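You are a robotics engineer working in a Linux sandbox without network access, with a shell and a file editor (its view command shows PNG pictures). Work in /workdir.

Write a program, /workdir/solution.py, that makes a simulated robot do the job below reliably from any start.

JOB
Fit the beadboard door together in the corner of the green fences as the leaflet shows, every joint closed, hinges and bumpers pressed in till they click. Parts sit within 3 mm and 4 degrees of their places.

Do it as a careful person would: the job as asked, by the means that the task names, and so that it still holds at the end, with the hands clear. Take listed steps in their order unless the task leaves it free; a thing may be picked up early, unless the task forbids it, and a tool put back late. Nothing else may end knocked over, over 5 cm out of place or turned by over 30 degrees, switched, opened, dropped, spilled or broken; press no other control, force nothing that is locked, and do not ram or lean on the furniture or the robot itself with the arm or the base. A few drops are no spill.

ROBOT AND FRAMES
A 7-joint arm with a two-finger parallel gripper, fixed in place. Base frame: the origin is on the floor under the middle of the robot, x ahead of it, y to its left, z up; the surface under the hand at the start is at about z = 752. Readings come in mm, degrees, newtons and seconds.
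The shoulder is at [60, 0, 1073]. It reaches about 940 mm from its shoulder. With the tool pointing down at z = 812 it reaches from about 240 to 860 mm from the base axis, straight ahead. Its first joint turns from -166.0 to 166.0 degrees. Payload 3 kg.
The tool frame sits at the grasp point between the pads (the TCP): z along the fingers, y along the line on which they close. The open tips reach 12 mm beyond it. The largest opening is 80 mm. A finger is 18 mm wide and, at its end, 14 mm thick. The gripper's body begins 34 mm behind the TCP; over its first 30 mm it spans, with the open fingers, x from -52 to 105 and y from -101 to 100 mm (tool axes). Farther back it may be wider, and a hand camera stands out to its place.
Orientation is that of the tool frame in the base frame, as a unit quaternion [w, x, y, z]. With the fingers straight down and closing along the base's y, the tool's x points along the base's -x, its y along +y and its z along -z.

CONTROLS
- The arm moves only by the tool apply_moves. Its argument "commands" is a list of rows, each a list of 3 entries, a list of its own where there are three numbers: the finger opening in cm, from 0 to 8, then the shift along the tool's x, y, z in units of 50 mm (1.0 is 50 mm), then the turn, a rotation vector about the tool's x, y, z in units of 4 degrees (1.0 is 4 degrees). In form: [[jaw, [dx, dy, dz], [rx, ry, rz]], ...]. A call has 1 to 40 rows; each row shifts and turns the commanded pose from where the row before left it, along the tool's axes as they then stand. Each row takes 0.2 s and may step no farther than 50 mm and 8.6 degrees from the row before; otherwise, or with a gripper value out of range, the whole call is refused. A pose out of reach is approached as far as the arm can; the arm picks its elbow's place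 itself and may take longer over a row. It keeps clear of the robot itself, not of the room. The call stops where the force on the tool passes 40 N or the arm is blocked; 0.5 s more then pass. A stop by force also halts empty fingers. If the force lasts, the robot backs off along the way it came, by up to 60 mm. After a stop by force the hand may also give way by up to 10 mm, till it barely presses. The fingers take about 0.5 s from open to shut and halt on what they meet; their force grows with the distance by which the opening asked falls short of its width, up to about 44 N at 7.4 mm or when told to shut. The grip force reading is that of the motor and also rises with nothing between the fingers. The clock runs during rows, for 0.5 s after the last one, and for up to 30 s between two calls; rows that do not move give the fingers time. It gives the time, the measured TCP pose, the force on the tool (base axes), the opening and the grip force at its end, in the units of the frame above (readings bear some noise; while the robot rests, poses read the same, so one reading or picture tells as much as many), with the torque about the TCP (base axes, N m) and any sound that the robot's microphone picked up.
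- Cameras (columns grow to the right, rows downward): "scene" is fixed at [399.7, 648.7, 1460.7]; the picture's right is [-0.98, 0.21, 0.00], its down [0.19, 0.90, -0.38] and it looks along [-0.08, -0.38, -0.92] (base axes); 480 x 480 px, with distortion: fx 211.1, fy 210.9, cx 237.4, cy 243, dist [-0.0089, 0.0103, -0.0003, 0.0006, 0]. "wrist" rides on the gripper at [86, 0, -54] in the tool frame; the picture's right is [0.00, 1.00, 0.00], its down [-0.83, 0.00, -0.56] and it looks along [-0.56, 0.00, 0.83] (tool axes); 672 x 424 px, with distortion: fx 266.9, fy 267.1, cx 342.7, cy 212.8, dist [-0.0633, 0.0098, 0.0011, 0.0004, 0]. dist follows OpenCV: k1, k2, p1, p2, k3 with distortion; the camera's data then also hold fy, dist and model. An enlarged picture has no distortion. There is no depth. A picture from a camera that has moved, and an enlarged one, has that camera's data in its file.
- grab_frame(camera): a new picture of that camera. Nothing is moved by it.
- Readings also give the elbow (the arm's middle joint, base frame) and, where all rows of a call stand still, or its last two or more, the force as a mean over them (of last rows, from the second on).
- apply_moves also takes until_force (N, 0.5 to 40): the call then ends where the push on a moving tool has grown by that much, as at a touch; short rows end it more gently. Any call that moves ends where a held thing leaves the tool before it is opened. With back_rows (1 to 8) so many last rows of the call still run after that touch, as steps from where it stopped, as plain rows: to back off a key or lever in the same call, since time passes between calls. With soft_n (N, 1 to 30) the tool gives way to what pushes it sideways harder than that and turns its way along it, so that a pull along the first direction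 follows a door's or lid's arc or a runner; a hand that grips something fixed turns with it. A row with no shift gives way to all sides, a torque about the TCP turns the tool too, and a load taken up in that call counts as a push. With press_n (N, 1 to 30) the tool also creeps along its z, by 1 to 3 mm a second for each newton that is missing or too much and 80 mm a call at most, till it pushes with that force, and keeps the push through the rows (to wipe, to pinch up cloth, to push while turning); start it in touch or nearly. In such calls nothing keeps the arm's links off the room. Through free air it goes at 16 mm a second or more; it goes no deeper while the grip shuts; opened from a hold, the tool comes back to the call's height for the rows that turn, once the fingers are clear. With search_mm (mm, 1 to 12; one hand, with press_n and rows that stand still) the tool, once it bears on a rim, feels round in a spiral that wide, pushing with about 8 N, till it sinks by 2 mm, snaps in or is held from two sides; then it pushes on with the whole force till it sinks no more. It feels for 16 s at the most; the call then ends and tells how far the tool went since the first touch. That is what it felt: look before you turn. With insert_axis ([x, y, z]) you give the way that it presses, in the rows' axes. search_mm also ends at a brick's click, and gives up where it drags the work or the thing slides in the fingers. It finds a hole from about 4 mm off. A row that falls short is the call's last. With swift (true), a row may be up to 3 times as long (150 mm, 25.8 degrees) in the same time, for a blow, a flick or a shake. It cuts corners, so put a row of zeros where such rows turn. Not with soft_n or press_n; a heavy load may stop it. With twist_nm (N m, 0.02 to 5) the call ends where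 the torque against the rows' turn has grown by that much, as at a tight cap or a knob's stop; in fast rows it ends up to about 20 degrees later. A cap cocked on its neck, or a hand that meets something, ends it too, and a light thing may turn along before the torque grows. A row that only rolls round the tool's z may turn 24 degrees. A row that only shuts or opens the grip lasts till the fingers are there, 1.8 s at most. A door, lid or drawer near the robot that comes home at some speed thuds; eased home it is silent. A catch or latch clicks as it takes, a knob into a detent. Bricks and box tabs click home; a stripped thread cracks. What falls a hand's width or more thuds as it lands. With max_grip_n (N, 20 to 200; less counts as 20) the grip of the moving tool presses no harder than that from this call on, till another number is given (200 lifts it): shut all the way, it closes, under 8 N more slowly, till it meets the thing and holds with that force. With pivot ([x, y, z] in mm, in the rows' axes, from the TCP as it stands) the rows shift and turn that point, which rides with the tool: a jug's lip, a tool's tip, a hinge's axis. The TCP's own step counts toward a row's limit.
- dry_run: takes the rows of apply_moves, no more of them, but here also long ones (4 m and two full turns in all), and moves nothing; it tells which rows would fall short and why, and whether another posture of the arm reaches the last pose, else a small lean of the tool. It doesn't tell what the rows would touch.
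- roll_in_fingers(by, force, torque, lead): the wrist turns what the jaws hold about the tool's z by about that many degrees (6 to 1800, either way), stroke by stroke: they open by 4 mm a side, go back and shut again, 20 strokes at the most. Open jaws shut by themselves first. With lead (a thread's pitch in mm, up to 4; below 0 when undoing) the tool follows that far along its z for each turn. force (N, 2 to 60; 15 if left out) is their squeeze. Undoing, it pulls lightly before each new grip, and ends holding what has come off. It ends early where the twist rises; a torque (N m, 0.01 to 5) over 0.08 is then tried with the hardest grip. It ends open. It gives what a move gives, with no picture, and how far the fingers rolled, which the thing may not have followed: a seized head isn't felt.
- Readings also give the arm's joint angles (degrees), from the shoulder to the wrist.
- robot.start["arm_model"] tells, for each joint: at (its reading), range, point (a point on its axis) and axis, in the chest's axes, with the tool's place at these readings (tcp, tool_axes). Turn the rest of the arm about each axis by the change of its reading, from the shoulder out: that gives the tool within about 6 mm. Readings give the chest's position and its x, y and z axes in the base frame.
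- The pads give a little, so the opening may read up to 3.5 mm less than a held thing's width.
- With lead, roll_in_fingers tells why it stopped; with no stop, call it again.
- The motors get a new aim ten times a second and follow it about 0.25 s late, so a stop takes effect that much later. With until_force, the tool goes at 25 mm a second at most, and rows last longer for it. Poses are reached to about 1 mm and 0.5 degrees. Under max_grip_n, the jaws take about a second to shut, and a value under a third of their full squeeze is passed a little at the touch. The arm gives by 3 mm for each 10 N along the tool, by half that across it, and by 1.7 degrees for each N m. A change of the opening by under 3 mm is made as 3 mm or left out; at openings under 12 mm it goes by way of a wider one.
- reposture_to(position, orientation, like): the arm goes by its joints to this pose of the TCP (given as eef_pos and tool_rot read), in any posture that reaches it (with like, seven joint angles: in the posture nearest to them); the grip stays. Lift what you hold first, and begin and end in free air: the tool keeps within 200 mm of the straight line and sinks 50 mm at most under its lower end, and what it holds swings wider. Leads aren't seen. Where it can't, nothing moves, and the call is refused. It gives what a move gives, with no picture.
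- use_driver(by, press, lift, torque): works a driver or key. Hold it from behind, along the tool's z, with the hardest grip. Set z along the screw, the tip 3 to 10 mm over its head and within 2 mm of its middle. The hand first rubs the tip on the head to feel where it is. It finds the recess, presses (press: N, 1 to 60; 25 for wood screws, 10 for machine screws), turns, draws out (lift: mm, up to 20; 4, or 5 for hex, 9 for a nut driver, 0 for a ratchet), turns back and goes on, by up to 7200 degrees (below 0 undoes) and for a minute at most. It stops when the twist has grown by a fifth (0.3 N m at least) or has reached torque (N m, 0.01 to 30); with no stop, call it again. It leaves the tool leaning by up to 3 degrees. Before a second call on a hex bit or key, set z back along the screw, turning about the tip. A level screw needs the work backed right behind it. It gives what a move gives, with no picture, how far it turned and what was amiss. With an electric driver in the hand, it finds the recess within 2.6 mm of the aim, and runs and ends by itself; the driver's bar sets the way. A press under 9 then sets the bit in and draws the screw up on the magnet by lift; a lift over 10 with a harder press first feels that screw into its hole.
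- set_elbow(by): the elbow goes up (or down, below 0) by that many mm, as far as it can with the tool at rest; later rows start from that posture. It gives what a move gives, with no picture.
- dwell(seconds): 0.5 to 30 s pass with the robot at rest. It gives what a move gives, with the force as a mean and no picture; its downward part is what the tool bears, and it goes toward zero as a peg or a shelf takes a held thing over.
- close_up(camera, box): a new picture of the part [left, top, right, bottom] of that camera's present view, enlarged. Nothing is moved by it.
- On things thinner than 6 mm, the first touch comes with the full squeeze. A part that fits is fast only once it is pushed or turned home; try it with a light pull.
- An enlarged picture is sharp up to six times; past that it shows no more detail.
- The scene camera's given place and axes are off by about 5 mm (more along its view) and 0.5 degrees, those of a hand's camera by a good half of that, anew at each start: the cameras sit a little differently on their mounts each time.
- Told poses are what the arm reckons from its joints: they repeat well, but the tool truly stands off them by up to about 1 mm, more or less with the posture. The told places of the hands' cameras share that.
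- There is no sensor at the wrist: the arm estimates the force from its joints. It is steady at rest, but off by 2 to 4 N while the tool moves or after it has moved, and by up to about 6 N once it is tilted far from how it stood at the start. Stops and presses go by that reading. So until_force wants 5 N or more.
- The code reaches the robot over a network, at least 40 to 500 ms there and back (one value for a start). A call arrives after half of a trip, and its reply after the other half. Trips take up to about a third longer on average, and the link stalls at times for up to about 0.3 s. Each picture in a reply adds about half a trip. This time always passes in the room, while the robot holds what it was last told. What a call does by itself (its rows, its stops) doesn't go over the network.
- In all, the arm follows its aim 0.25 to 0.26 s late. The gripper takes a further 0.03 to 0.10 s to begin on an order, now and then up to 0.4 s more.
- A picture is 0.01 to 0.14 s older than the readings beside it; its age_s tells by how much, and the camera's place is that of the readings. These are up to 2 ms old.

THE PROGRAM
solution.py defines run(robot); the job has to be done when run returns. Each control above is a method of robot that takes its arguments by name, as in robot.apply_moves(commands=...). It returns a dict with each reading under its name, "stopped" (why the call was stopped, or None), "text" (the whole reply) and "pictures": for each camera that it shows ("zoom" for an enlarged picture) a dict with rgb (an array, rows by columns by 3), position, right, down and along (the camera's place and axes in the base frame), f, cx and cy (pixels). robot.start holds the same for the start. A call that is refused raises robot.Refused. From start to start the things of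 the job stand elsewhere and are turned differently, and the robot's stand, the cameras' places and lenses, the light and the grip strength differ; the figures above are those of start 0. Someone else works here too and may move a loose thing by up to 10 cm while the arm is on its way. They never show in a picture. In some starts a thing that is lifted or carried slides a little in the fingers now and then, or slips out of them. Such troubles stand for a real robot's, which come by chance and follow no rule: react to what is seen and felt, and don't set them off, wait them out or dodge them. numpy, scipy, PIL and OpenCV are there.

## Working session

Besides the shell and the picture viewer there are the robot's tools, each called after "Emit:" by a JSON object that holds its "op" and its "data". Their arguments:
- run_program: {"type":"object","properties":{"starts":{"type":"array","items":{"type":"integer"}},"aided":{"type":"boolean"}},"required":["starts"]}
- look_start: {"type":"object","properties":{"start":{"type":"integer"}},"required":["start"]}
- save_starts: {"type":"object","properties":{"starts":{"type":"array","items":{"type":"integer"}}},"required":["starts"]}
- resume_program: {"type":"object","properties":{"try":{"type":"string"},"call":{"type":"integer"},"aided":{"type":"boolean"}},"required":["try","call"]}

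Start 0 reads:
time_s: 0.0
eef_pos: [395.6, 277.8, 997.3]
tool_rot: [0.0, -0.001, 1.0, 0.0]
contact_force: [0.0, 0.0, 0.0]
ft_torque: [0.0, 0.0, 0.0]
gripper_width: 80.0
grip_force: 0.0
joint angles: [39.4, -13.4, 0.2, 145.3, 0.1, 48.1, 39.5]
elbow: [65.0, 5.0, 1399.9]
chest position: [-0.0, -0.2, 1072.8]
chest axes: [[1.0, 0.0004, 0.0], [-0.0004, 1.0, 0.0], [0.0, 0.0, 1.0]]
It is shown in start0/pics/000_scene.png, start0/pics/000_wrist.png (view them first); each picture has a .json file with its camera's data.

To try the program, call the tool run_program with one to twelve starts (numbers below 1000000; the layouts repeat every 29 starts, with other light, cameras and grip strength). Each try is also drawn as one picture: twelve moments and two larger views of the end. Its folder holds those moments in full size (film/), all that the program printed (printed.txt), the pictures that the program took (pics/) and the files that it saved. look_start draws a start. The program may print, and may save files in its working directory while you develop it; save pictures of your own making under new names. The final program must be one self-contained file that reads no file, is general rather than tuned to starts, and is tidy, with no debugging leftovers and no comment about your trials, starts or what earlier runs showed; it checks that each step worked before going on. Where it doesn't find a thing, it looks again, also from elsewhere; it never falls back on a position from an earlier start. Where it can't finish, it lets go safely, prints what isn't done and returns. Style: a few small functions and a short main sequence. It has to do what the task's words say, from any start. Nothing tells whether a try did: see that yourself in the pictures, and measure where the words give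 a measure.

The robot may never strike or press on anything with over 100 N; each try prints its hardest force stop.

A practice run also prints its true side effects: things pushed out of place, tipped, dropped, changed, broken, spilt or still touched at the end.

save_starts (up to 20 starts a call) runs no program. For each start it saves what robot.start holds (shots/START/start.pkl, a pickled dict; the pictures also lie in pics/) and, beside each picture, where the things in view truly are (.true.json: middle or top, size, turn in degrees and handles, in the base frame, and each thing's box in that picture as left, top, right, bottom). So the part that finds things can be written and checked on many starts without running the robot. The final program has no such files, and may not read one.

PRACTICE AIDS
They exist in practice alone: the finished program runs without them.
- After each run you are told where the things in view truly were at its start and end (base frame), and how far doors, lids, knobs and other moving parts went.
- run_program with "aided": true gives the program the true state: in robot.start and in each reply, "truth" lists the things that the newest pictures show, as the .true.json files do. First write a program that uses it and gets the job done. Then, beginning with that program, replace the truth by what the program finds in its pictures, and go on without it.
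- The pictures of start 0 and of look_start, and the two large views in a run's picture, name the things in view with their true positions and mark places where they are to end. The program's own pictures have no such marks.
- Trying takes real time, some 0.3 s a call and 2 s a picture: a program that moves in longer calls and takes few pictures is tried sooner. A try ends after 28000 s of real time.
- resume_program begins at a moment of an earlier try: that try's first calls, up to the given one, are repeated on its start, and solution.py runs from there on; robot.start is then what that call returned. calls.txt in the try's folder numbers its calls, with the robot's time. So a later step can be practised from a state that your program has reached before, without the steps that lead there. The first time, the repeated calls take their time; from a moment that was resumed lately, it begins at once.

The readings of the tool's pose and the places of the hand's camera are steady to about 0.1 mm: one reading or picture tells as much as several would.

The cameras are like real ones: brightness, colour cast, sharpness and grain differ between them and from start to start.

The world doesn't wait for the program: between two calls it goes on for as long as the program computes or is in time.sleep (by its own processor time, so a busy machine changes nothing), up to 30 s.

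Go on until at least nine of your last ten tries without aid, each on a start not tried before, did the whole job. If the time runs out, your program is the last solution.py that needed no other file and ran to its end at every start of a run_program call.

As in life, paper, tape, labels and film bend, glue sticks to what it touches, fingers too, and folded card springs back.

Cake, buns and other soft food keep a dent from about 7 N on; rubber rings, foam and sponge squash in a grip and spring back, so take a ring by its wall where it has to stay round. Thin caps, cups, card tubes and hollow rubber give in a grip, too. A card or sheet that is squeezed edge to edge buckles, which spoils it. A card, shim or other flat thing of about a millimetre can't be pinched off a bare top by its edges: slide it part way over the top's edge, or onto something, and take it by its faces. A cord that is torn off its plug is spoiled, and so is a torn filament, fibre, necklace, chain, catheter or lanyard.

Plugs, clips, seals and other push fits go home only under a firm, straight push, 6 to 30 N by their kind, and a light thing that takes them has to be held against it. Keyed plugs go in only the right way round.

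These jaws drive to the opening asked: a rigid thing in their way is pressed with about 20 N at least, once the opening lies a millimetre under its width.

```bash
cd /workdir; ls -laR . | head -50; cat start0/pics/*.json; nproc; free -g; python3 -c "import cv2, numpy, scipy; print(cv2.__version__, numpy.__version__, scipy.__version__)"
```

```text
.:
total 16
drwxr-xr-x  4 agent agent 4096 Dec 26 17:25 .
drwxr-xr-x 22 root  root  4096 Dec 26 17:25 ..
drwxr-xr-x  2 agent agent 4096 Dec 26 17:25 pics
drwxr-xr-x  3 agent agent 4096 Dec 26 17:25 start0

./pics:
total 8
drwxr-xr-x 2 agent agent 4096 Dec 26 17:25 .
drwxr-xr-x 4 agent agent 4096 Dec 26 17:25 ..

./start0:
total 12
drwxr-xr-x 3 agent agent 4096 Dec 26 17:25 .
drwxr-xr-x 4 agent agent 4096 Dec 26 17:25 ..
drwxr-xr-x 2 agent agent 4096 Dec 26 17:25 pics

./start0/pics:
total 784
drwxr-xr-x 2 agent agent   4096 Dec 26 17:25 .
drwxr-xr-x 3 agent agent   4096 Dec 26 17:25 ..
-rw-r--r-- 1 agent agent    275 Jan  1  1970 000_scene.json
-rw-r--r-- 1 agent agent 372520 Jan  1  1970 000_scene.png
-rw-r--r-- 1 agent agent    271 Jan  1  1970 000_wrist.json
-rw-r--r-- 1 agent agent 412813 Jan  1  1970 000_wrist.png
{"position": [399.7, 648.7, 1460.7], "right": [-0.9779, 0.2091, 0.0], "down": [0.1931, 0.9028, -0.3844], "along": [-0.0804, -0.3759, -0.9232], "f": 211.1, "cx": 237.4, "cy": 243.0, "fy": 210.9, "dist": [-0.0089, 0.0103, -0.0003, 0.0006, 0], "model": "radial", "age_s": 0.026}{"position": [309.8, 278.2, 1052.2], "right": [-0.0022, 1.0, 0.0005], "down": [0.8271, 0.0015, 0.5622], "along": [0.5622, 0.0017, -0.8271], "f": 266.9, "cx": 342.7, "cy": 212.8, "fy": 267.1, "dist": [-0.0633, 0.0098, 0.0011, 0.0004, 0], "model": "radial", "age_s": 0.023}2
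               total        used        free      shared  buff/cache   available
Mem:               3           0           3           0           0           3
Swap:              0           0           0
4.12.0 2.3.5 1.16.1
```

View /workdir/start0/pics/000_scene.png

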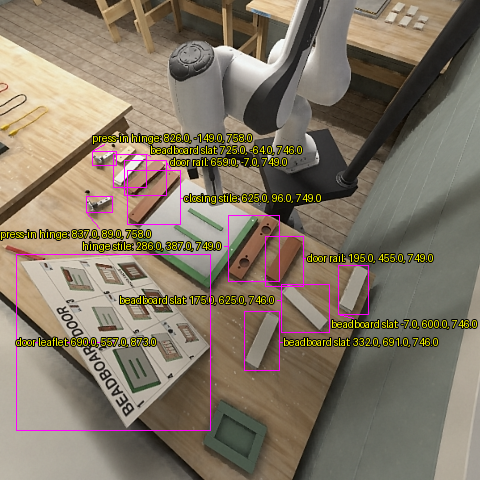

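View /workdir/start0/pics/000_wrist.png

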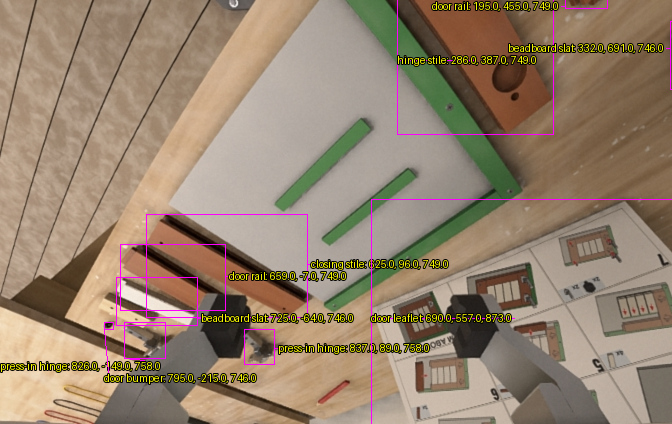

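Emit:
{"op": "save_starts", "data": {"starts": [0,1,2,3,4,5,6,7,8,9,10,11,12,13,14,15,16,17,18,19]}}

```text
shots/0: start.pkl, pics/000_scene.true.json, pics/000_wrist.true.json
shots/1: start.pkl, pics/000_scene.true.json, pics/000_wrist.true.json
shots/2: start.pkl, pics/000_scene.true.json, pics/000_wrist.true.json
shots/3: start.pkl, pics/000_scene.true.json, pics/000_wrist.true.json
shots/4: start.pkl, pics/000_scene.true.json, pics/000_wrist.true.json
shots/5: start.pkl, pics/000_scene.true.json, pics/000_wrist.true.json
shots/6: start.pkl, pics/000_scene.true.json, pics/000_wrist.true.json
shots/7: start.pkl, pics/000_scene.true.json, pics/000_wrist.true.json
shots/8: start.pkl, pics/000_scene.true.json, pics/000_wrist.true.json
shots/9: start.pkl, pics/000_scene.true.json, pics/000_wrist.true.json
shots/10: start.pkl, pics/000_scene.true.json, pics/000_wrist.true.json
shots/11: start.pkl, pics/000_scene.true.json, pics/000_wrist.true.json
shots/12: start.pkl, pics/000_scene.true.json, pics/000_wrist.true.json
shots/13: start.pkl, pics/000_scene.true.json, pics/000_wrist.true.json
shots/14: start.pkl, pics/000_scene.true.json, pics/000_wrist.true.json
shots/15: start.pkl, pics/000_scene.true.json, pics/000_wrist.true.json
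shots/16: start.pkl, pics/000_scene.true.json, pics/000_wrist.true.json
shots/17: start.pkl, pics/000_scene.true.json, pics/000_wrist.true.json
shots/18: start.pkl, pics/000_scene.true.json, pics/000_wrist.true.json
shots/19: start.pkl, pics/000_scene.true.json, pics/000_wrist.true.json
```

Emit:
{"op": "save_starts", "data": {"starts": [20,21,22,23,24,25,26,27,28]}}

```text
shots/20: start.pkl, pics/000_scene.true.json, pics/000_wrist.true.json
shots/21: start.pkl, pics/000_scene.true.json, pics/000_wrist.true.json
shots/22: start.pkl, pics/000_scene.true.json, pics/000_wrist.true.json
shots/23: start.pkl, pics/000_scene.true.json, pics/000_wrist.true.json
shots/24: start.pkl, pics/000_scene.true.json, pics/000_wrist.true.json
shots/25: start.pkl, pics/000_scene.true.json, pics/000_wrist.true.json
shots/26: start.pkl, pics/000_scene.true.json, pics/000_wrist.true.json
shots/27: start.pkl, pics/000_scene.true.json, pics/000_wrist.true.json
shots/28: start.pkl, pics/000_scene.true.json, pics/000_wrist.true.json
```

```bash
cd /workdir; ls shots/0 shots/0/pics; cat shots/0/pics/000_scene.true.json; echo; cat shots/0/pics/000_wrist.true.json; python3 -c "
import pickle
d=pickle.load(open('shots/0/start.pkl','rb'))
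for k,v in d.items():
    if k=='pictures':
        for c,p in v.items(): print(c,{a:(b if a!='rgb' else b.shape) for a,b in p.items()})
    else: print(k,v)
"
```

```text
shots/0:
pics
start.pkl

shots/0/pics:
000_scene.json
000_scene.png
000_scene.true.json
000_wrist.json
000_wrist.png
000_wrist.true.json
{"time_s": 0.0, "things": [{"name": "hinge stile", "centre": [286.0, 387.0, 749.0], "size": [54.0, 260.0, 19.0], "yaw": -45.0, "tilt": 0, "foot_top_z": [740.0, 759.0], "box": [228, 215, 279, 281]}, {"name": "closing stile", "centre": [625.0, 96.0, 749.0], "size": [54.0, 260.0, 19.0], "yaw": 138.0, "tilt": 0, "foot_top_z": [740.0, 759.0], "box": [127, 170, 180, 224]}, {"name": "door rail", "centre": [195.0, 455.0, 749.0], "size": [54.0, 190.0, 19.0], "yaw": -44.0, "tilt": 0, "foot_top_z": [740.0, 759.0], "box": [265, 236, 303, 286]}, {"name": "door rail", "centre": [659.0, -7.0, 749.0], "size": [54.0, 190.0, 19.0], "yaw": 131.0, "tilt": 0, "foot_top_z": [740.0, 759.0], "box": [124, 160, 166, 195]}, {"name": "beadboard slat", "centre": [175.0, 625.0, 746.0], "size": [43.0, 169.0, 13.0], "yaw": -148.0, "tilt": 0, "foot_top_z": [740.0, 752.0], "box": [281, 284, 329, 332]}, {"name": "beadboard slat", "centre": [725.0, -64.0, 746.0], "size": [43.0, 169.0, 13.0], "yaw": -40.0, "tilt": 0, "foot_top_z": [740.0, 752.0], "box": [113, 154, 146, 187]}, {"name": "beadboard slat", "centre": [332.0, 691.0, 746.0], "size": [43.0, 169.0, 13.0], "yaw": 140.0, "tilt": 0, "foot_top_z": [740.0, 752.0], "box": [244, 311, 279, 370]}, {"name": "beadboard slat", "centre": [-7.0, 600.0, 746.0], "size": [43.0, 169.0, 13.0], "yaw": -44.0, "tilt": 0, "foot_top_z": [740.0, 752.0], "box": [338, 265, 368, 314]}, {"name": "press-in hinge", "centre": [826.0, -149.0, 758.0], "size": [38.0, 62.0, 81.0],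 "yaw": -141.0, "tilt": 92, "foot_top_z": [737.0, 778.0], "box": [92, 151, 116, 165]}, {"name": "press-in hinge", "centre": [837.0, 89.0, 758.0], "size": [38.0, 62.0, 81.0], "yaw": -154.0, "tilt": 92, "foot_top_z": [737.0, 778.0], "box": [86, 196, 112, 212]}, {"name": "door bumper", "centre": [795.0, -215.0, 746.0], "size": [13.0, 13.0, 16.0], "yaw": 113.0, "tilt": 90, "foot_top_z": [740.0, 753.0]}, {"name": "door leaflet", "centre": [690.0, 557.0, 873.0], "size": [420.0, 193.0, 265.0], "yaw": -56.0, "tilt": 0, "foot_top_z": [740.0, 1005.0], "box": [16, 254, 210, 430]}]}
{"time_s": 0.0, "things": [{"name": "hinge stile", "centre": [286.0, 387.0, 749.0], "size": [54.0, 260.0, 19.0], "yaw": -45.0, "tilt": 0, "foot_top_z": [740.0, 759.0], "box": [397, -16, 553, 134]}, {"name": "closing stile", "centre": [625.0, 96.0, 749.0], "size": [54.0, 260.0, 19.0], "yaw": 138.0, "tilt": 0, "foot_top_z": [740.0, 759.0], "box": [146, 214, 307, 317]}, {"name": "door rail", "centre": [195.0, 455.0, 749.0], "size": [54.0, 190.0, 19.0], "yaw": -44.0, "tilt": 0, "foot_top_z": [740.0, 759.0], "box": [565, -9, 607, 8]}, {"name": "door rail", "centre": [659.0, -7.0, 749.0], "size": [54.0, 190.0, 19.0], "yaw": 131.0, "tilt": 0, "foot_top_z": [740.0, 759.0], "box": [120, 244, 225, 310]}, {"name": "beadboard slat", "centre": [175.0, 625.0, 746.0], "size": [43.0, 169.0, 13.0], "yaw": -148.0, "tilt": 0, "foot_top_z": [740.0, 752.0]}, {"name": "beadboard slat", "centre": [725.0, -64.0, 746.0], "size": [43.0, 169.0, 13.0], "yaw": -40.0, "tilt": 0, "foot_top_z": [740.0, 752.0], "box": [116, 277, 197, 325]}, {"name": "beadboard slat", "centre": [332.0, 691.0, 746.0], "size": [43.0, 169.0, 13.0], "yaw": 140.0, "tilt": 0, "foot_top_z": [740.0, 752.0], "box": [670, 21, 690, 89]}, {"name": "beadboard slat",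 "centre": [-7.0, 600.0, 746.0], "size": [43.0, 169.0, 13.0], "yaw": -44.0, "tilt": 0, "foot_top_z": [740.0, 752.0]}, {"name": "press-in hinge", "centre": [826.0, -149.0, 758.0], "size": [38.0, 62.0, 81.0], "yaw": -141.0, "tilt": 92, "foot_top_z": [737.0, 778.0], "box": [124, 322, 165, 358]}, {"name": "press-in hinge", "centre": [837.0, 89.0, 758.0], "size": [38.0, 62.0, 81.0], "yaw": -154.0, "tilt": 92, "foot_top_z": [737.0, 778.0], "box": [244, 329, 274, 364]}, {"name": "door bumper", "centre": [795.0, -215.0, 746.0], "size": [13.0, 13.0, 16.0], "yaw": 113.0, "tilt": 90, "foot_top_z": [740.0, 753.0], "box": [104, 322, 113, 329]}, {"name": "door leaflet", "centre": [690.0, 557.0, 873.0], "size": [420.0, 193.0, 265.0], "yaw": -56.0, "tilt": 0, "foot_top_z": [740.0, 1005.0], "box": [371, 199, 692, 435]}]}stopped None
text time_s: 0.0
eef_pos: [395.6, 277.8, 997.3]
tool_rot: [0.0, -0.001, 1.0, 0.0]
contact_force: [0.0, 0.0, 0.0]
ft_torque: [0.0, 0.0, 0.0]
gripper_width: 80.0
grip_force: 0.0
joint angles: [39.4, -13.4, 0.2, 145.3, 0.1, 48.1, 39.5]
elbow: [65.0, 5.0, 1399.9]
chest position: [-0.0, -0.2, 1072.8]
chest axes: [[1.0, 0.0004, 0.0], [-0.0004, 1.0, 0.0], [0.0, 0.0, 1.0]]
time_s 0.0
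eef_pos [395.6, 277.8, 997.3]
tool_rot [0.0, -0.001, 1.0, 0.0]
contact_force [0.0, 0.0, 0.0]
ft_torque [0.0, 0.0, 0.0]
gripper_width 80.0
grip_force 0.0
joint angles [39.4, -13.4, 0.2, 145.3, 0.1, 48.1, 39.5]
elbow [65.0, 5.0, 1399.9]
chest position [-0.0, -0.2, 1072.8]
chest axes [[1.0, 0.0004, 0.0], [-0.0004, 1.0, 0.0], [0.0, 0.0, 1.0]]
scene {'position': array([ 399.7,  648.7, 1460.7]), 'right': array([-0.9779,  0.2091,  0.    ]), 'down': array([ 0.1931,  0.9028, -0.3844]), 'along': array([-0.0804, -0.3759, -0.9232]), 'f': 211.1, 'cx': 237.4, 'cy': 243.0, 'fy': 210.9, 'dist': array([-0.0089,  0.0103, -0.0003,  0.0006,  0.    ]), 'model': 'radial', 'age_s': 0.026, 'rgb': (480, 480, 3)}
wrist {'position': array([ 309.8,  278.2, 1052.2]), 'right': array([-2.2e-03,  1.0e+00,  5.0e-04]), 'down': array([0.8271, 0.0015, 0.5622]), 'along': array([ 0.5622,  0.0017, -0.8271]), 'f': 266.9, 'cx': 342.7, 'cy': 212.8, 'fy': 267.1, 'dist': array([-0.0633,  0.0098,  0.0011,  0.0004,  0.    ]), 'model': 'radial', 'age_s': 0.023, 'rgb': (424, 672, 3)}
arm_model {'at': [39.35, -13.42, 0.23, 145.35, 0.05, 48.06, 39.49], 'range': [[-164.0, 164.0], [-99.0, 99.0], [-164.0, 164.0], [6.0, 174.0], [-164.0, 164.0], [-33.0, 179.0], [-209.0, 119.0]], 'point': [[60.0, 0.0, 0.0], [60.0, 0.0, 0.0], [3.3, -46.5, 307.4], [65.1, 4.6, 326.5], [327.9, 221.6, 131.3], [327.9, 221.6, 131.3], [395.8, 277.7, 24.3]], 'axis': [[0.0, 0.0, 1.0], [-0.6341, 0.7733, 0.0], [-0.1795, -0.1472, 0.9727], [-0.6371, 0.7707, -0.0009], [0.5738, 0.4736, -0.6682], [-0.6367, 0.7711, -0.0003], [0.0003, -0.0001, -1.0]], 'slides': [False, False, False, False, False, False, False], 'tcp': [395.8, 277.6, -75.7], 'tool_axes': [[-1.0, -0.0009, -0.0003], [-0.0009, 1.0, -0.0001], [0.0003, -0.0001, -1.0]]}
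```

Emit:
{"op": "look_start", "data": {"start": 1}}

```text
time_s: 0.0
eef_pos: [388.2, 10.7, 1086.1]
tool_rot: [0.0, 0.0, 1.0, 0.0]
contact_force: [0.0, 0.0, 0.0]
ft_torque: [0.0, 0.0, 0.0]
gripper_width: 80.0
grip_force: 0.1
joint angles: [7.7, -41.3, -5.3, 153.8, -3.8, 67.4, 5.2]
elbow: [-84.1, -26.9, 1364.8]
chest position: [-0.1, 0.1, 1072.9]
chest axes: [[1.0, 0.0004, 0.0], [-0.0004, 1.0, 0.0], [0.0, 0.0, 1.0]]
pictures: runs/003_start1/pics/000_scene.png, runs/003_start1/pics/000_wrist.png
```

View /workdir/runs/003_start1/pics/000_scene.png

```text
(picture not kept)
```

View /workdir/runs/003_start1/pics/000_wrist.png

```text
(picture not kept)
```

```bash
cd /workdir; mkdir -p tmp; cat > tmp/mont.py <<'E'
import cv2, numpy as np, sys
def mont(files, out, cols, scale=1.0):
    ims=[cv2.imread(f) for f in files]
    ims=[cv2.resize(i,None,fx=scale,fy=scale,interpolation=cv2.INTER_AREA if scale<1 else cv2.INTER_CUBIC) for i in ims]
    h=max(i.shape[0] for i in ims); w=max(i.shape[1] for i in ims)
    rows=(len(ims)+cols-1)//cols
    M=np.zeros((rows*h,cols*w,3),np.uint8)
    for k,i in enumerate(ims):
        M[k//cols*h:k//cols*h+i.shape[0],k%cols*w:k%cols*w+i.shape[1]]=i
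    cv2.imwrite(out,M)
if __name__=='__main__':
    mont(sys.argv[4:],sys.argv[1],int(sys.argv[2]),float(sys.argv[3]))
E
python3 tmp/mont.py tmp/m1.png 4 1 shots/{0,1,2,3,4,5,6,7,8,9,10,11}/pics/000_scene.png
python3 - <<'E'
import json,pickle
for s in range(29):
    d=pickle.load(open(f'/workdir/shots/{s}/start.pkl','rb'))
    t=json.load(open(f'/workdir/shots/{s}/pics/000_scene.true.json'))['things']
    from collections import Counter
    c=Counter(x['name'] for x in t)
    print(s,d['eef_pos'],d['chest position'],d['pictures']['scene']['position'],dict(c).values(), t[0]['foot_top_z'])
E
```

```text
0 [395.6, 277.8, 997.3] [-0.0, -0.2, 1072.8] [ 399.7  648.7 1460.7] dict_values([1, 1, 2, 4, 2, 1, 1]) [740.0, 759.0]
1 [388.2, 10.7, 1086.1] [-0.1, 0.1, 1072.9] [ 220.   648.4 1460.9] dict_values([1, 1, 2, 4, 2, 2, 1]) [740.0, 759.0]
2 [424.1, -120.5, 1057.9] [-0.0, 0.1, 1072.9] [ 399.9  648.2 1461. ] dict_values([1, 1, 2, 4, 2, 2, 1]) [740.0, 759.0]
3 [309.0, 434.1, 1035.1] [-0.1, 0.0, 1072.9] [ 399.8 -497.4 1461.5] dict_values([1, 1, 2, 4, 2, 2]) [740.0, 759.0]
4 [490.5, 76.4, 1070.7] [-0.2, -0.0, 1072.9] [ 399.7  499.1 1460.6] dict_values([1, 1, 2, 4, 2, 2, 1]) [740.0, 759.0]
5 [119.0, 530.2, 1057.3] [-0.1, 0.1, 1073.1] [ 399.7  649.1 1460.6] dict_values([1, 1, 2, 4, 2, 2]) [740.0, 759.0]
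6 [156.9, 377.5, 1024.4] [0.2, -0.0, 1072.9] [ 399.7  649.2 1460.5] dict_values([1, 1, 2, 4, 2, 2]) [740.0, 759.0]
7 [360.1, 428.5, 1086.4] [-0.0, 0.2, 1072.9] [ 400.4 -497.3 1301.8] dict_values([1, 1, 2, 4, 2, 1]) [740.0, 759.0]
8 [358.0, 327.0, 1056.6] [-0.1, -0.0, 1072.9] [ 399.6  499.6 1300.5] dict_values([1, 1, 2, 4, 2, 2]) [740.0, 759.0]
9 [469.9, -81.9, 1078.4] [-0.1, 0.1, 1073.0] [ 221.1 -497.6 1301.5] dict_values([1, 1, 2, 4, 2, 2]) [740.0, 759.0]
10 [449.5, -32.2, 1057.5] [0.1, 0.1, 1072.9] [ 400.7 -497.7 1301.4] dict_values([1, 1, 2, 4, 2, 2, 1]) [740.0, 759.0]
11 [485.6, 36.2, 1055.6] [0.0, -0.1, 1073.0] [ 221.5 -498.3 1301.3] dict_values([1, 1, 2, 4, 2, 2]) [740.0, 759.0]
12 [327.9, 405.8, 1063.7] [-0.1, -0.0, 1073.0] [ 399.7  649.  1460.7] dict_values([1, 1, 2, 4, 2, 2]) [740.0, 759.0]
13 [432.6, 219.5, 1001.4] [-0.0, 0.2, 1073.0] [ 400.4 -497.2 1301.7] dict_values([1, 1, 2, 4, 2, 1]) [740.0, 759.0]
14 [468.9, 124.7, 1051.8] [-0.1, -0.1, 1073.0] [ 400.3 -496.6 1303.1] dict_values([1, 1, 2, 4, 2, 2, 1]) [740.0, 759.0]
15 [435.9, 263.7, 1028.9] [-0.0, -0.1, 1072.9] [ 400.2 -497.2 1301.8] dict_values([1, 1, 2, 4, 2, 2, 1]) [740.0, 759.0]
16 [500.2, 169.4, 1034.2] [-0.1, -0.1, 1072.9] [  51.7  649.8 1460.8] dict_values([1, 1, 2, 4, 2, 2, 1]) [740.0, 759.0]
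17 [362.4, 427.0, 1048.1] [0.1, 0.2, 1072.9] [ 400.6 -647.4 1461.7] dict_values([1, 1, 2, 4, 2, 2]) [740.0, 759.0]
18 [498.9, 193.2, 1029.3] [-0.0, -0.1, 1072.9] [ 400.6 -497.2 1301.9] dict_values([1, 1, 2, 4, 2, 2]) [740.0, 759.0]
19 [484.4, 130.6, 991.4] [-0.0, 0.1, 1072.9] [ 400.6 -646.7 1302.8] dict_values([1, 1, 2, 4, 2, 2, 1]) [740.0, 759.0]
20 [555.7, 62.7, 1068.5] [-0.1, 0.0, 1073.0] [ 400.2 -497.3 1461.7] dict_values([1, 1, 2, 4, 2, 2, 1]) [740.0, 759.0]
21 [473.2, 107.5, 1049.4] [0.0, -0.0, 1072.9] [ 400.9 -496.7 1303. ] dict_values([1, 1, 2, 4, 2, 2, 1]) [740.0, 759.0]
22 [330.5, 409.1, 1072.0] [0.0, -0.1, 1073.0] [ 400.2 -497.9 1461.1] dict_values([1, 1, 2, 4, 2]) [740.0, 759.0]
23 [411.4, 284.5, 1036.7] [0.0, 0.0, 1073.0] [ 399.4 -646.7 1462.8] dict_values([1, 1, 2, 4, 2, 2]) [740.0, 759.0]
24 [406.0, 87.6, 1037.0] [-0.2, 0.0, 1073.2] [  51.5  648.9 1461. ] dict_values([1, 1, 2, 4, 2, 2]) [740.0, 759.0]
25 [175.4, 440.5, 1016.2] [-0.1, 0.1, 1073.1] [ 399.7  649.1 1460.6] dict_values([1, 1, 2, 4, 2]) [740.0, 759.0]
26 [476.1, -36.4, 1054.7] [-0.1, 0.1, 1072.9] [ 221.5  499.5 1460.8] dict_values([1, 1, 2, 4, 2, 2, 1]) [740.0, 759.0]
27 [413.3, 157.8, 991.3] [-0.1, 0.3, 1073.1] [  51.5  649.9 1300.8] dict_values([1, 1, 2, 4, 2, 1, 1]) [740.0, 759.0]
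28 [398.2, 277.4, 1053.1] [0.1, 0.1, 1073.0] [ 400.1 -647.1 1462. ] dict_values([1, 1, 2, 4, 2, 2]) [740.0, 759.0]
```

View /workdir/tmp/m1.png

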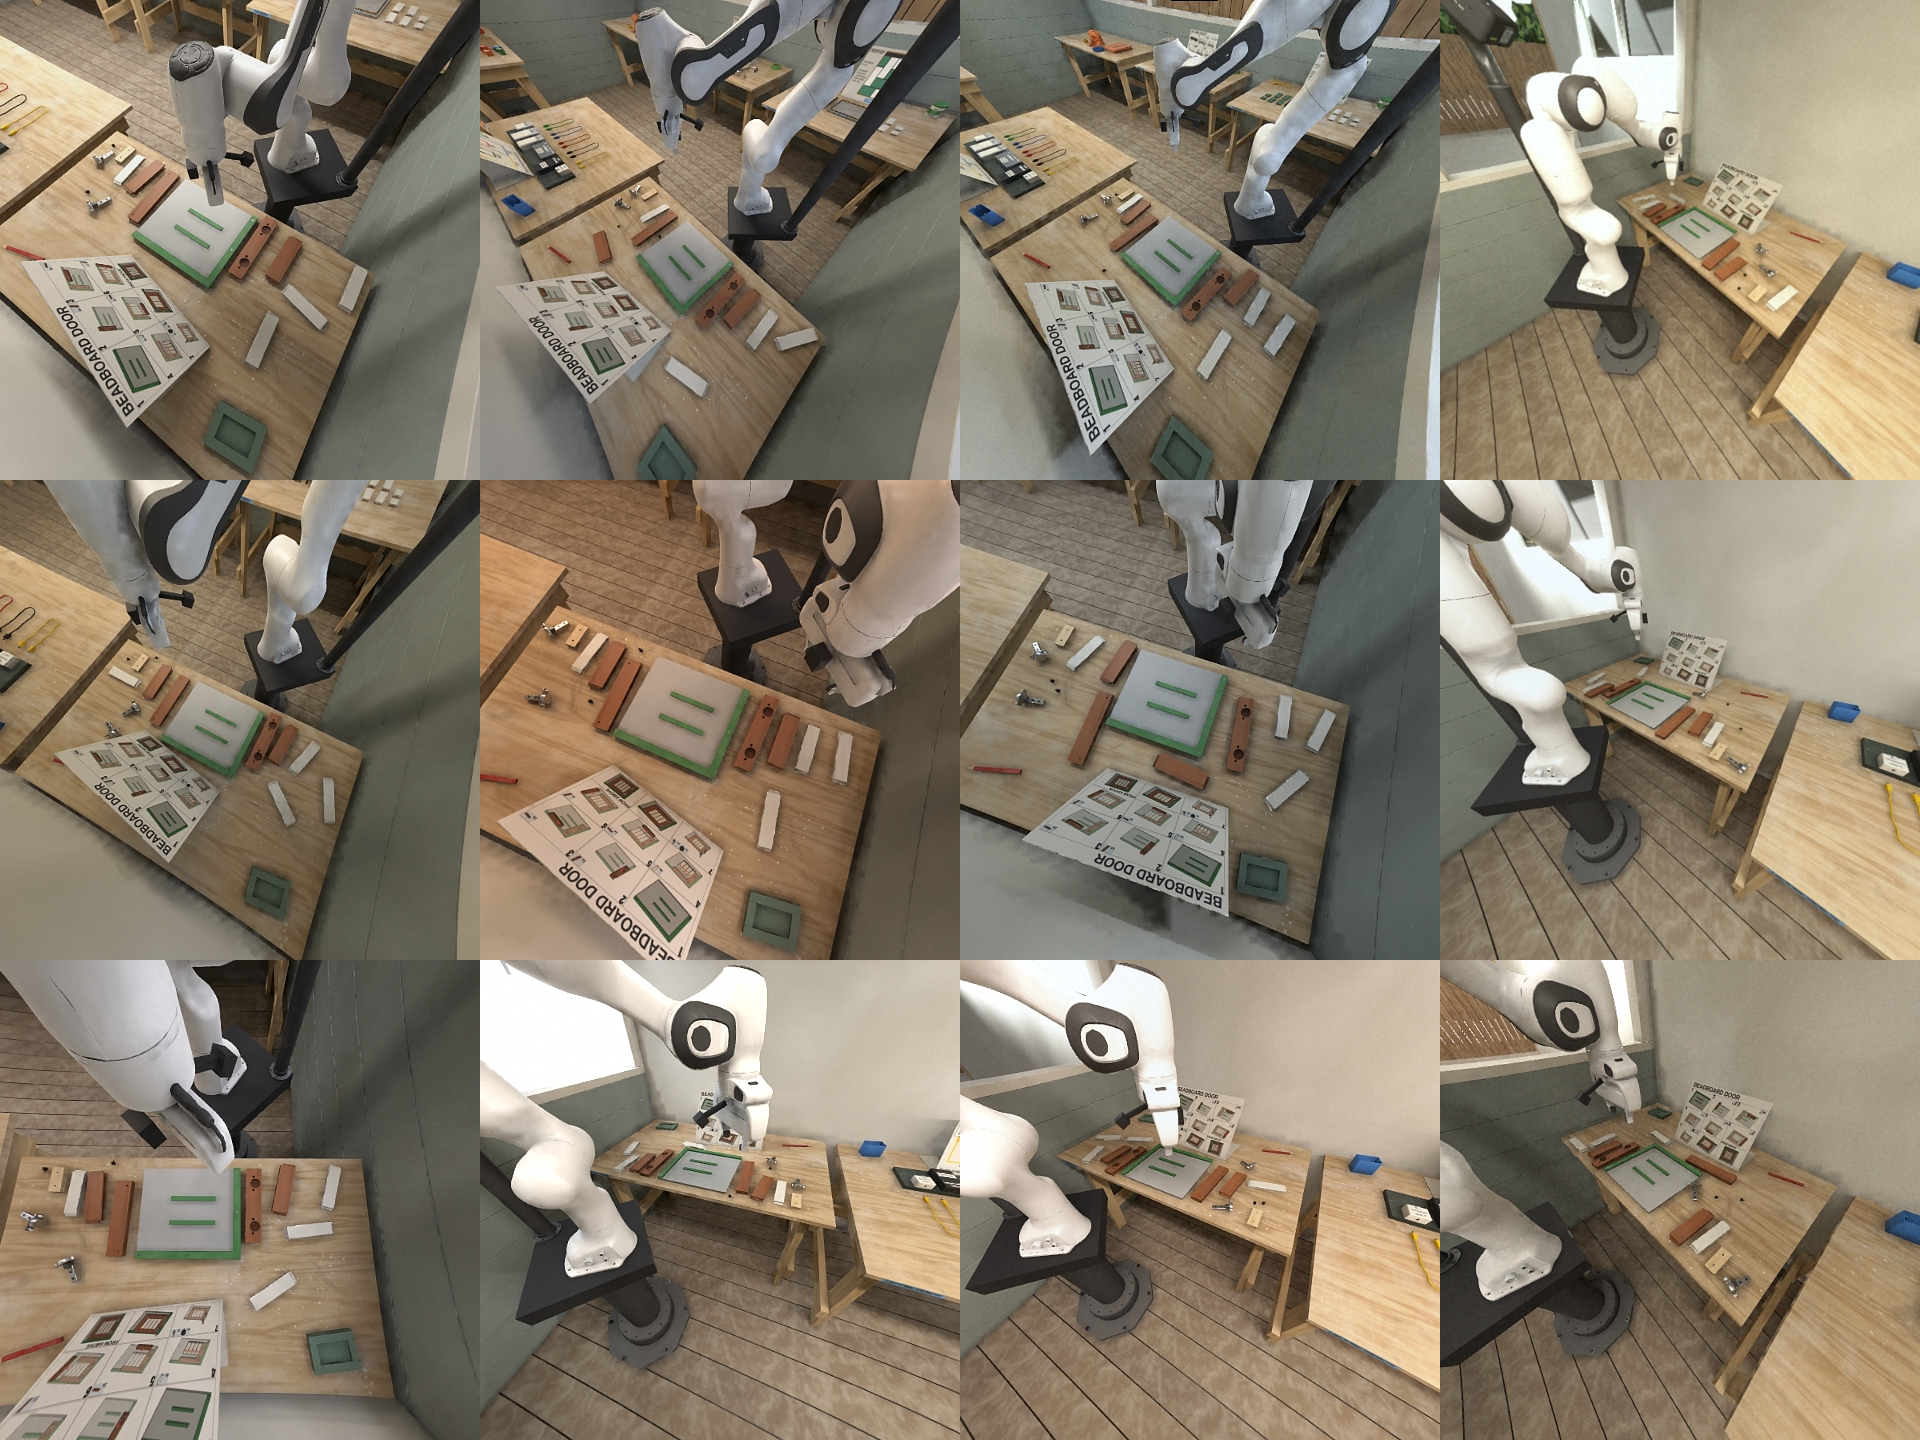

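```bash
cd /workdir; cat > tmp/base.py <<'E'
import numpy as np, cv2, json, pickle
from scipy.spatial.transform import Rotation as Rot
def quat2R(q): return Rot.from_quat([q[1],q[2],q[3],q[0]]).as_matrix()
def down(yaw):
    # tool x pointing along -(cos yaw, sin yaw)
    return Rot.from_euler('z',yaw,degrees=True).as_matrix()@np.diag([-1.,1,-1])
class Arm:
    def __init__(s,robot):
        s.r=robot; s.last=robot.start; s.jaw=8.0
        s.p=np.array(robot.start['eef_pos'],float); s.R=quat2R(robot.start['tool_rot'])
    def rows(s,p,R,step=45,rstep=8):
        p=np.array(p,float)
        rv=Rot.from_matrix(s.R.T@R).as_rotvec()
        n=int(max(1,np.ceil(np.linalg.norm(p-s.p)/step),np.ceil(np.degrees(np.linalg.norm(rv))/rstep)))
        out=[];Rc=s.R
        for i in range(n):
            d=Rc.T@(p-s.p)/n
            out.append([s.jaw,(d/50).tolist(),(np.degrees(rv)/n/4).tolist()])
            Rc=Rc@Rot.from_rotvec(rv/n).as_matrix()
        return out
    def go(s,p,R,**k):
        rows=s.rows(p,R)
        r=s.r.apply_moves(commands=rows,**k)
        s.last=r
        s.p=np.array(r['eef_pos'],float); s.R=quat2R(r['tool_rot'])
        print(r['text'][:600].replace('\n',' | '), list(r['pictures']))
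        return r
E
cat tmp/base.py > solution.py; cat >> solution.py <<'E'
def run(robot):
    a=Arm(robot)
    print(robot.start.keys())
    print(json.dumps(robot.start.get('truth')))
    a.go([400,280,1050],down(0))
    # leaflet
    R=down(34)@Rot.from_euler('y',-25,degrees=True).as_matrix()
    r=a.go([470,410,1020],R)
    r=robot.grab_frame(camera='wrist')
    print(r.keys(), r['pictures']['wrist'].keys())
    for box in ([112,0,562,284],[150,50,350,176],[300,50,500,176],[150,150,350,276],[300,150,500,276]):
        r=robot.close_up(camera='wrist',box=box)
        print({k:(v if k!='rgb' else v.shape) for k,v in r['pictures']['zoom'].items()}, r['text'])
    r=robot.close_up(camera='scene',box=[10,245,215,435])
    print({k:(v if k!='rgb' else v.shape) for k,v in r['pictures']['zoom'].items()}, r['text'])
E
```

```text
(no output)
```

Emit:
{"op": "run_program", "data": {"starts": [0], "aided": true}}

```text
start 0: the program ran to its end; ended at 4 s after 9 calls; force stops 0; side effects: none; picture: runs/004_start0/film.png
truly, at the start (base frame, mm): hinge stile middle [286.0, 387.0, 749.0], turned -45.0 degrees; closing stile middle [625.0, 96.0, 749.0], turned 138.0 degrees; door rail middle [195.0, 455.0, 749.0], turned -44.0 degrees; door rail middle [659.0, -7.0, 749.0], turned 131.0 degrees; beadboard slat middle [175.0, 625.0, 746.0], turned -148.0 degrees; beadboard slat middle [725.0, -64.0, 746.0], turned -40.0 degrees; beadboard slat middle [332.0, 691.0, 746.0], turned 140.0 degrees; beadboard slat middle [-7.0, 600.0, 746.0], turned -44.0 degrees; press-in hinge middle [826.0, -149.0, 758.0], turned -141.0 degrees; press-in hinge middle [837.0, 89.0, 758.0], turned -154.0 degrees; door bumper middle [795.0, -215.0, 746.0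], turned 113.0 degrees; door leaflet middle [690.0, 557.0, 873.0], turned -56.0 degrees
truly, at the end (base frame, mm): hinge stile middle [286.0, 387.0, 749.0], turned -45.0 degrees; closing stile middle [625.0, 96.0, 749.0], turned 138.0 degrees; door rail middle [195.0, 455.0, 749.0], turned -44.0 degrees; door rail middle [659.0, -7.0, 749.0], turned 131.0 degrees; beadboard slat middle [175.0, 625.0, 746.0], turned -148.0 degrees; beadboard slat middle [725.0, -64.0, 746.0], turned -40.0 degrees; beadboard slat middle [332.0, 691.0, 746.0], turned 140.0 degrees; beadboard slat middle [-7.0, 600.0, 746.0], turned -44.0 degrees; press-in hinge middle [826.0, -149.0, 758.0], turned -141.0 degrees; press-in hinge middle [837.0, 89.0, 758.0], turned -154.0 degrees; door leaflet middle [690.0, 557.0, 873.0], turned -56.0 degrees
0, 1.0, 0.0001], [0.0, -0.0001, 1.0]] []
time_s: 2.8 | eef_pos: [470.6, 410.4, 1019.6] | tool_rot: [0.205, -0.284, 0.935, 0.061] | contact_force: [0.3, -0.3, 1.1] | ft_torque: [0.02, 0.18, 0.0] | gripper_width: 80.0 | grip_force: 0.0 | joint angles: [40.8, 0.9, 4.0, 134.3, -13.2, 21.0, 22.4] | elbow: [122.0, 61.0, 1388.1] | joints allow a turn about the tool's z of: [90.0, -230.0] | chest position: [-0.0, -0.2, 1072.8] | chest axes: [[1.0, 0.0, 0.0], [0.0, 1.0, 0.0], [0.0, 0.0, 1.0]] []
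dict_keys(['stopped', 'text', 'taken', 'truth', 'pictures']) dict_keys(['position', 'right', 'down', 'along', 'f', 'cx', 'cy', 'fy', 'dist', 'model', 'age_s', 'rgb'])
{'position': array([ 386.8,  354.5, 1033.2]), 'right': array([-5.568e-01,  8.306e-01,  4.000e-04]), 'down': array([0.4281, 0.2867, 0.8571]), 'along': array([ 0.7118,  0.4775, -0.5152]), 'f': 367.6, 'cx': 345.5, 'cy': 319.3, 'age_s': 0.053, 'rgb': (422, 672, 3)} 1.38 times; it has an f, cx and cy of its own
{'position': array([ 386.9,  354.4, 1033.2]), 'right': array([-5.567e-01,  8.307e-01,  5.000e-04]), 'down': array([0.428 , 0.2863, 0.8572]), 'along': array([ 0.712 ,  0.4775, -0.5149]), 'f': 830.4, 'cx': 641.8, 'cy': 536.9, 'age_s': 0.033, 'rgb': (422, 672, 3)} 3.11 times; it has an f, cx and cy of its own
{'position': array([ 386.9,  354.4, 1033.3]), 'right': array([-5.566e-01,  8.308e-01,  6.000e-04]), 'down': array([0.428 , 0.2862, 0.8573]), 'along': array([ 0.712 ,  0.4775, -0.5148]), 'f': 844.0, 'cx': 145.0, 'cy': 539.1, 'age_s': 0.036, 'rgb': (422, 672, 3)} 3.16 times; it has an f, cx and cy of its own
{'position': array([ 386.9,  354.4, 1033.3]), 'right': array([-5.566e-01,  8.308e-01,  6.000e-04]), 'down': array([0.4279, 0.2862, 0.8573]), 'along': array([ 0.7121,  0.4775, -0.5148]), 'f': 862.9, 'cx': 647.6, 'cy': 211.3, 'age_s': 0.039, 'rgb': (422, 672, 3)} 3.23 times; it has an f, cx and cy of its own
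{'position': array([ 386.9,  354.4, 1033.3]), 'right': array([-5.566e-01,  8.307e-01,  6.000e-04]), 'down': array([0.4279, 0.2862, 0.8573]), 'along': array([ 0.712 ,  0.4775, -0.5148]), 'f': 873.8, 'cx': 142.1, 'cy': 210.9, 'age_s': 0.043, 'rgb': (422, 672, 3)} 3.27 times; it has an f, cx and cy of its own
{'position': array([ 399.7,  648.7, 1460.7]), 'right': array([-0.9779,  0.2091,  0.    ]), 'down': array([ 0.1931,  0.9028, -0.3844]), 'along': array([-0.0804, -0.3759, -0.9232]), 'f': 495.2, 'cx': 532.5, 'cy': 11.9, 'age_s': 0.026, 'rgb': (480, 480, 3)} 2.35 times; it has an f, cx and cy of its own
```

```bash
cd /workdir; ls -R runs/004_start0; cat runs/004_start0/printed.txt | head -c 5000; cat runs/004_start0/calls.txt; python3 tmp/mont.py tmp/m1.png 2 1.3 runs/004_start0/pics/*.png
```

```text
runs/004_start0:
calls.txt
film
film.png
pics
printed.txt
solution.py

runs/004_start0/film:
00_0s.png
01_0s.png
02_0s.png
03_0s.png
04_0s.png
05_0s.png
06_4s.png
07_4s.png
08_4s.png
09_4s.png
10_4s.png
11_4s.png

runs/004_start0/pics:
000_scene.json
000_scene.png
000_wrist.json
000_wrist.png
003_wrist.json
003_wrist.png
004_zoom.json
004_zoom.png
005_zoom.json
005_zoom.png
006_zoom.json
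006_zoom.png
007_zoom.json
007_zoom.png
008_zoom.json
008_zoom.png
009_zoom.json
009_zoom.png
dict_keys(['stopped', 'text', 'time_s', 'eef_pos', 'tool_rot', 'contact_force', 'ft_torque', 'gripper_width', 'grip_force', 'joint angles', 'elbow', 'chest position', 'chest axes', 'truth', 'pictures', 'arm_model'])
[{"name": "hinge stile", "centre": [286.0, 387.0, 749.0], "size": [54.0, 260.0, 19.0], "yaw": -45.0, "tilt": 0, "foot_top_z": [740.0, 759.0]}, {"name": "closing stile", "centre": [625.0, 96.0, 749.0], "size": [54.0, 260.0, 19.0], "yaw": 138.0, "tilt": 0, "foot_top_z": [740.0, 759.0]}, {"name": "door rail", "centre": [195.0, 455.0, 749.0], "size": [54.0, 190.0, 19.0], "yaw": -44.0, "tilt": 0, "foot_top_z": [740.0, 759.0]}, {"name": "door rail", "centre": [659.0, -7.0, 749.0], "size": [54.0, 190.0, 19.0], "yaw": 131.0, "tilt": 0, "foot_top_z": [740.0, 759.0]}, {"name": "beadboard slat", "centre": [175.0, 625.0, 746.0], "size": [43.0, 169.0, 13.0], "yaw": -148.0, "tilt": 0, "foot_top_z": [740.0, 752.0]}, {"name": "beadboard slat", "centre": [725.0, -64.0, 746.0], "size": [43.0, 169.0, 13.0], "yaw": -40.0, "tilt": 0, "foot_top_z": [740.0, 752.0]}, {"name": "beadboard slat", "centre": [332.0, 691.0, 746.0], "size": [43.0, 169.0, 13.0], "yaw": 140.0, "tilt": 0, "foot_top_z": [740.0, 752.0]}, {"name": "beadboard slat", "centre": [-7.0, 600.0, 746.0], "size": [43.0, 169.0, 13.0], "yaw": -44.0, "tilt": 0, "foot_top_z": [740.0, 752.0]}, {"name": "press-in hinge", "centre": [826.0, -149.0, 758.0], "size": [38.0, 62.0, 81.0], "yaw": -141.0, "tilt": 92, "foot_top_z": [737.0, 778.0]}, {"name": "press-in hinge", "centre": [837.0, 89.0, 758.0], "size": [38.0, 62.0, 81.0], "yaw": -154.0, "tilt": 92, "foot_top_z": [737.0, 778.0]}, {"name": "door bumper", "centre": [795.0, -215.0, 746.0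], "size": [13.0, 13.0, 16.0], "yaw": 113.0, "tilt": 90, "foot_top_z": [740.0, 753.0]}, {"name": "door leaflet", "centre": [690.0, 557.0, 873.0], "size": [420.0, 193.0, 265.0], "yaw": -56.0, "tilt": 0, "foot_top_z": [740.0, 1005.0]}]
time_s: 1.0 | eef_pos: [399.9, 279.5, 1050.6] | tool_rot: [0.001, -0.001, 1.0, 0.0] | contact_force: [0.0, 0.5, 0.5] | ft_torque: [0.15, 0.11, 0.06] | gripper_width: 80.0 | grip_force: 0.0 | joint angles: [38.9, -17.2, 0.5, 140.5, 0.1, 56.7, 39.3] | elbow: [47.9, -9.2, 1399.0] | joints allow a turn about the tool's z of: [80.0, -290.0] | chest position: [-0.0, -0.3, 1072.8] | chest axes: [[1.0, 0.0, 0.0], [0.0, 1.0, 0.0001], [0.0, -0.0001, 1.0]] []
time_s: 2.8 | eef_pos: [470.6, 410.4, 1019.6] | tool_rot: [0.205, -0.284, 0.935, 0.061] | contact_force: [0.3, -0.3, 1.1] | ft_torque: [0.02, 0.18, 0.0] | gripper_width: 80.0 | grip_force: 0.0 | joint angles: [40.8, 0.9, 4.0, 134.3, -13.2, 21.0, 22.4] | elbow: [122.0, 61.0, 1388.1] | joints allow a turn about the tool's z of: [90.0, -230.0] | chest position: [-0.0, -0.2, 1072.8] | chest axes: [[1.0, 0.0, 0.0], [0.0, 1.0, 0.0], [0.0, 0.0, 1.0]] []
dict_keys(['stopped', 'text', 'taken', 'truth', 'pictures']) dict_keys(['position', 'right', 'down', 'along', 'f', 'cx', 'cy', 'fy', 'dist', 'model', 'age_s', 'rgb'])
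{'position': array([ 386.8,  354.5, 1033.2]), 'right': array([-5.568e-01,  8.306e-01,  4.000e-04]), 'down': array([0.4281, 0.2867, 0.8571]), 'along': array([ 0.7118,  0.4775, -0.5152]), 'f': 367.6, 'cx': 345.5, 'cy': 319.3, 'age_s': 0.053, 'rgb': (422, 672, 3)} 1.38 times; it has an f, cx and cy of its own
{'position': array([ 386.9,  354.4, 1033.2]), 'right': array([-5.567e-01,  8.307e-01,  5.000e-04]), 'down': array([0.428 , 0.2863, 0.8572]), 'along': array([ 0.712 ,  0.4775, -0.5149]), 'f': 830.4, 'cx': 641.8, 'cy': 536.9, 'age_s': 0.033, 'rgb': (422, 672, 3)} 3.11 times; it has an f, cx and cy of its own
{'position': array([ 386.9,  354.4, 1033.3]), 'right': array([-5.566e-01,  8.308e-01,  6.000e-04]), 'down': array([0.428 , 0.2862, 0.8573]), 'along': array([ 0.712 ,  0.4775, -0.5148]), 'f': 844.0, 'cx': 145.0, 'cy': 539.1, 'age_s': 0.036, 'rgb': (422, 672, 3)} 3.16 times; it has an f, cx and cy of its own
{'position': array([ 386.9,  354.4, 1033.3]), 'right': array([-5.566e-01,  8.308e-01,  6.000e-04]), 'down': array([0.4279, 0.2862, 0.8573]), 'along': array([ 0.7121,  0.4775, -0.5148]), 'f': 862.9, 'cx': 647.6, 'cy': 211.3, 'age_s': 0.039, 'rgb': (422, 672, 3)} 3.23 times; it has an f, cx and cy of its own
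{'position': array([ 386.9,  354.4, 1033.3]), 'right': array([-5.566e-01,  8.307e-01,  6.000e-04]), 'down': array([0.4279, 0.2862, 0.8573]), 'along': array([ 0.712 ,  0.4775, -0.5148]), 'f': 873.8, 'cx': 142.1, 'cy': 210.9, 'age_s': 0.043, 'rgb': (422, 672, 3)} 3.27 times; it has an f, cx and cy of its own
{'position': array([ 399.7,  648.7, 1460.7]), 'right': array([-0.9779,  0.2091,  0.    ]), 'down': array([ 0.1931,  0.9028, -0.3844]), 'along': array([-0.0804, -0.3759, -0.9232]), 'f': 495.2, 'cx': 532.5, 'cy': 11.9, 'age_s': 0.026, 'rgb': (480, 480, 3)} 2.35 times; it has an f, cx and cy of its own
1 1.0 s apply_moves
2 2.8 s apply_moves
3 2.9 s grab_frame
4 3.1 s close_up
5 3.3 s close_up
6 3.5 s close_up
7 3.6 s close_up
8 3.8 s close_up
9 4.0 s close_up
```

View /workdir/runs/004_start0/film.png

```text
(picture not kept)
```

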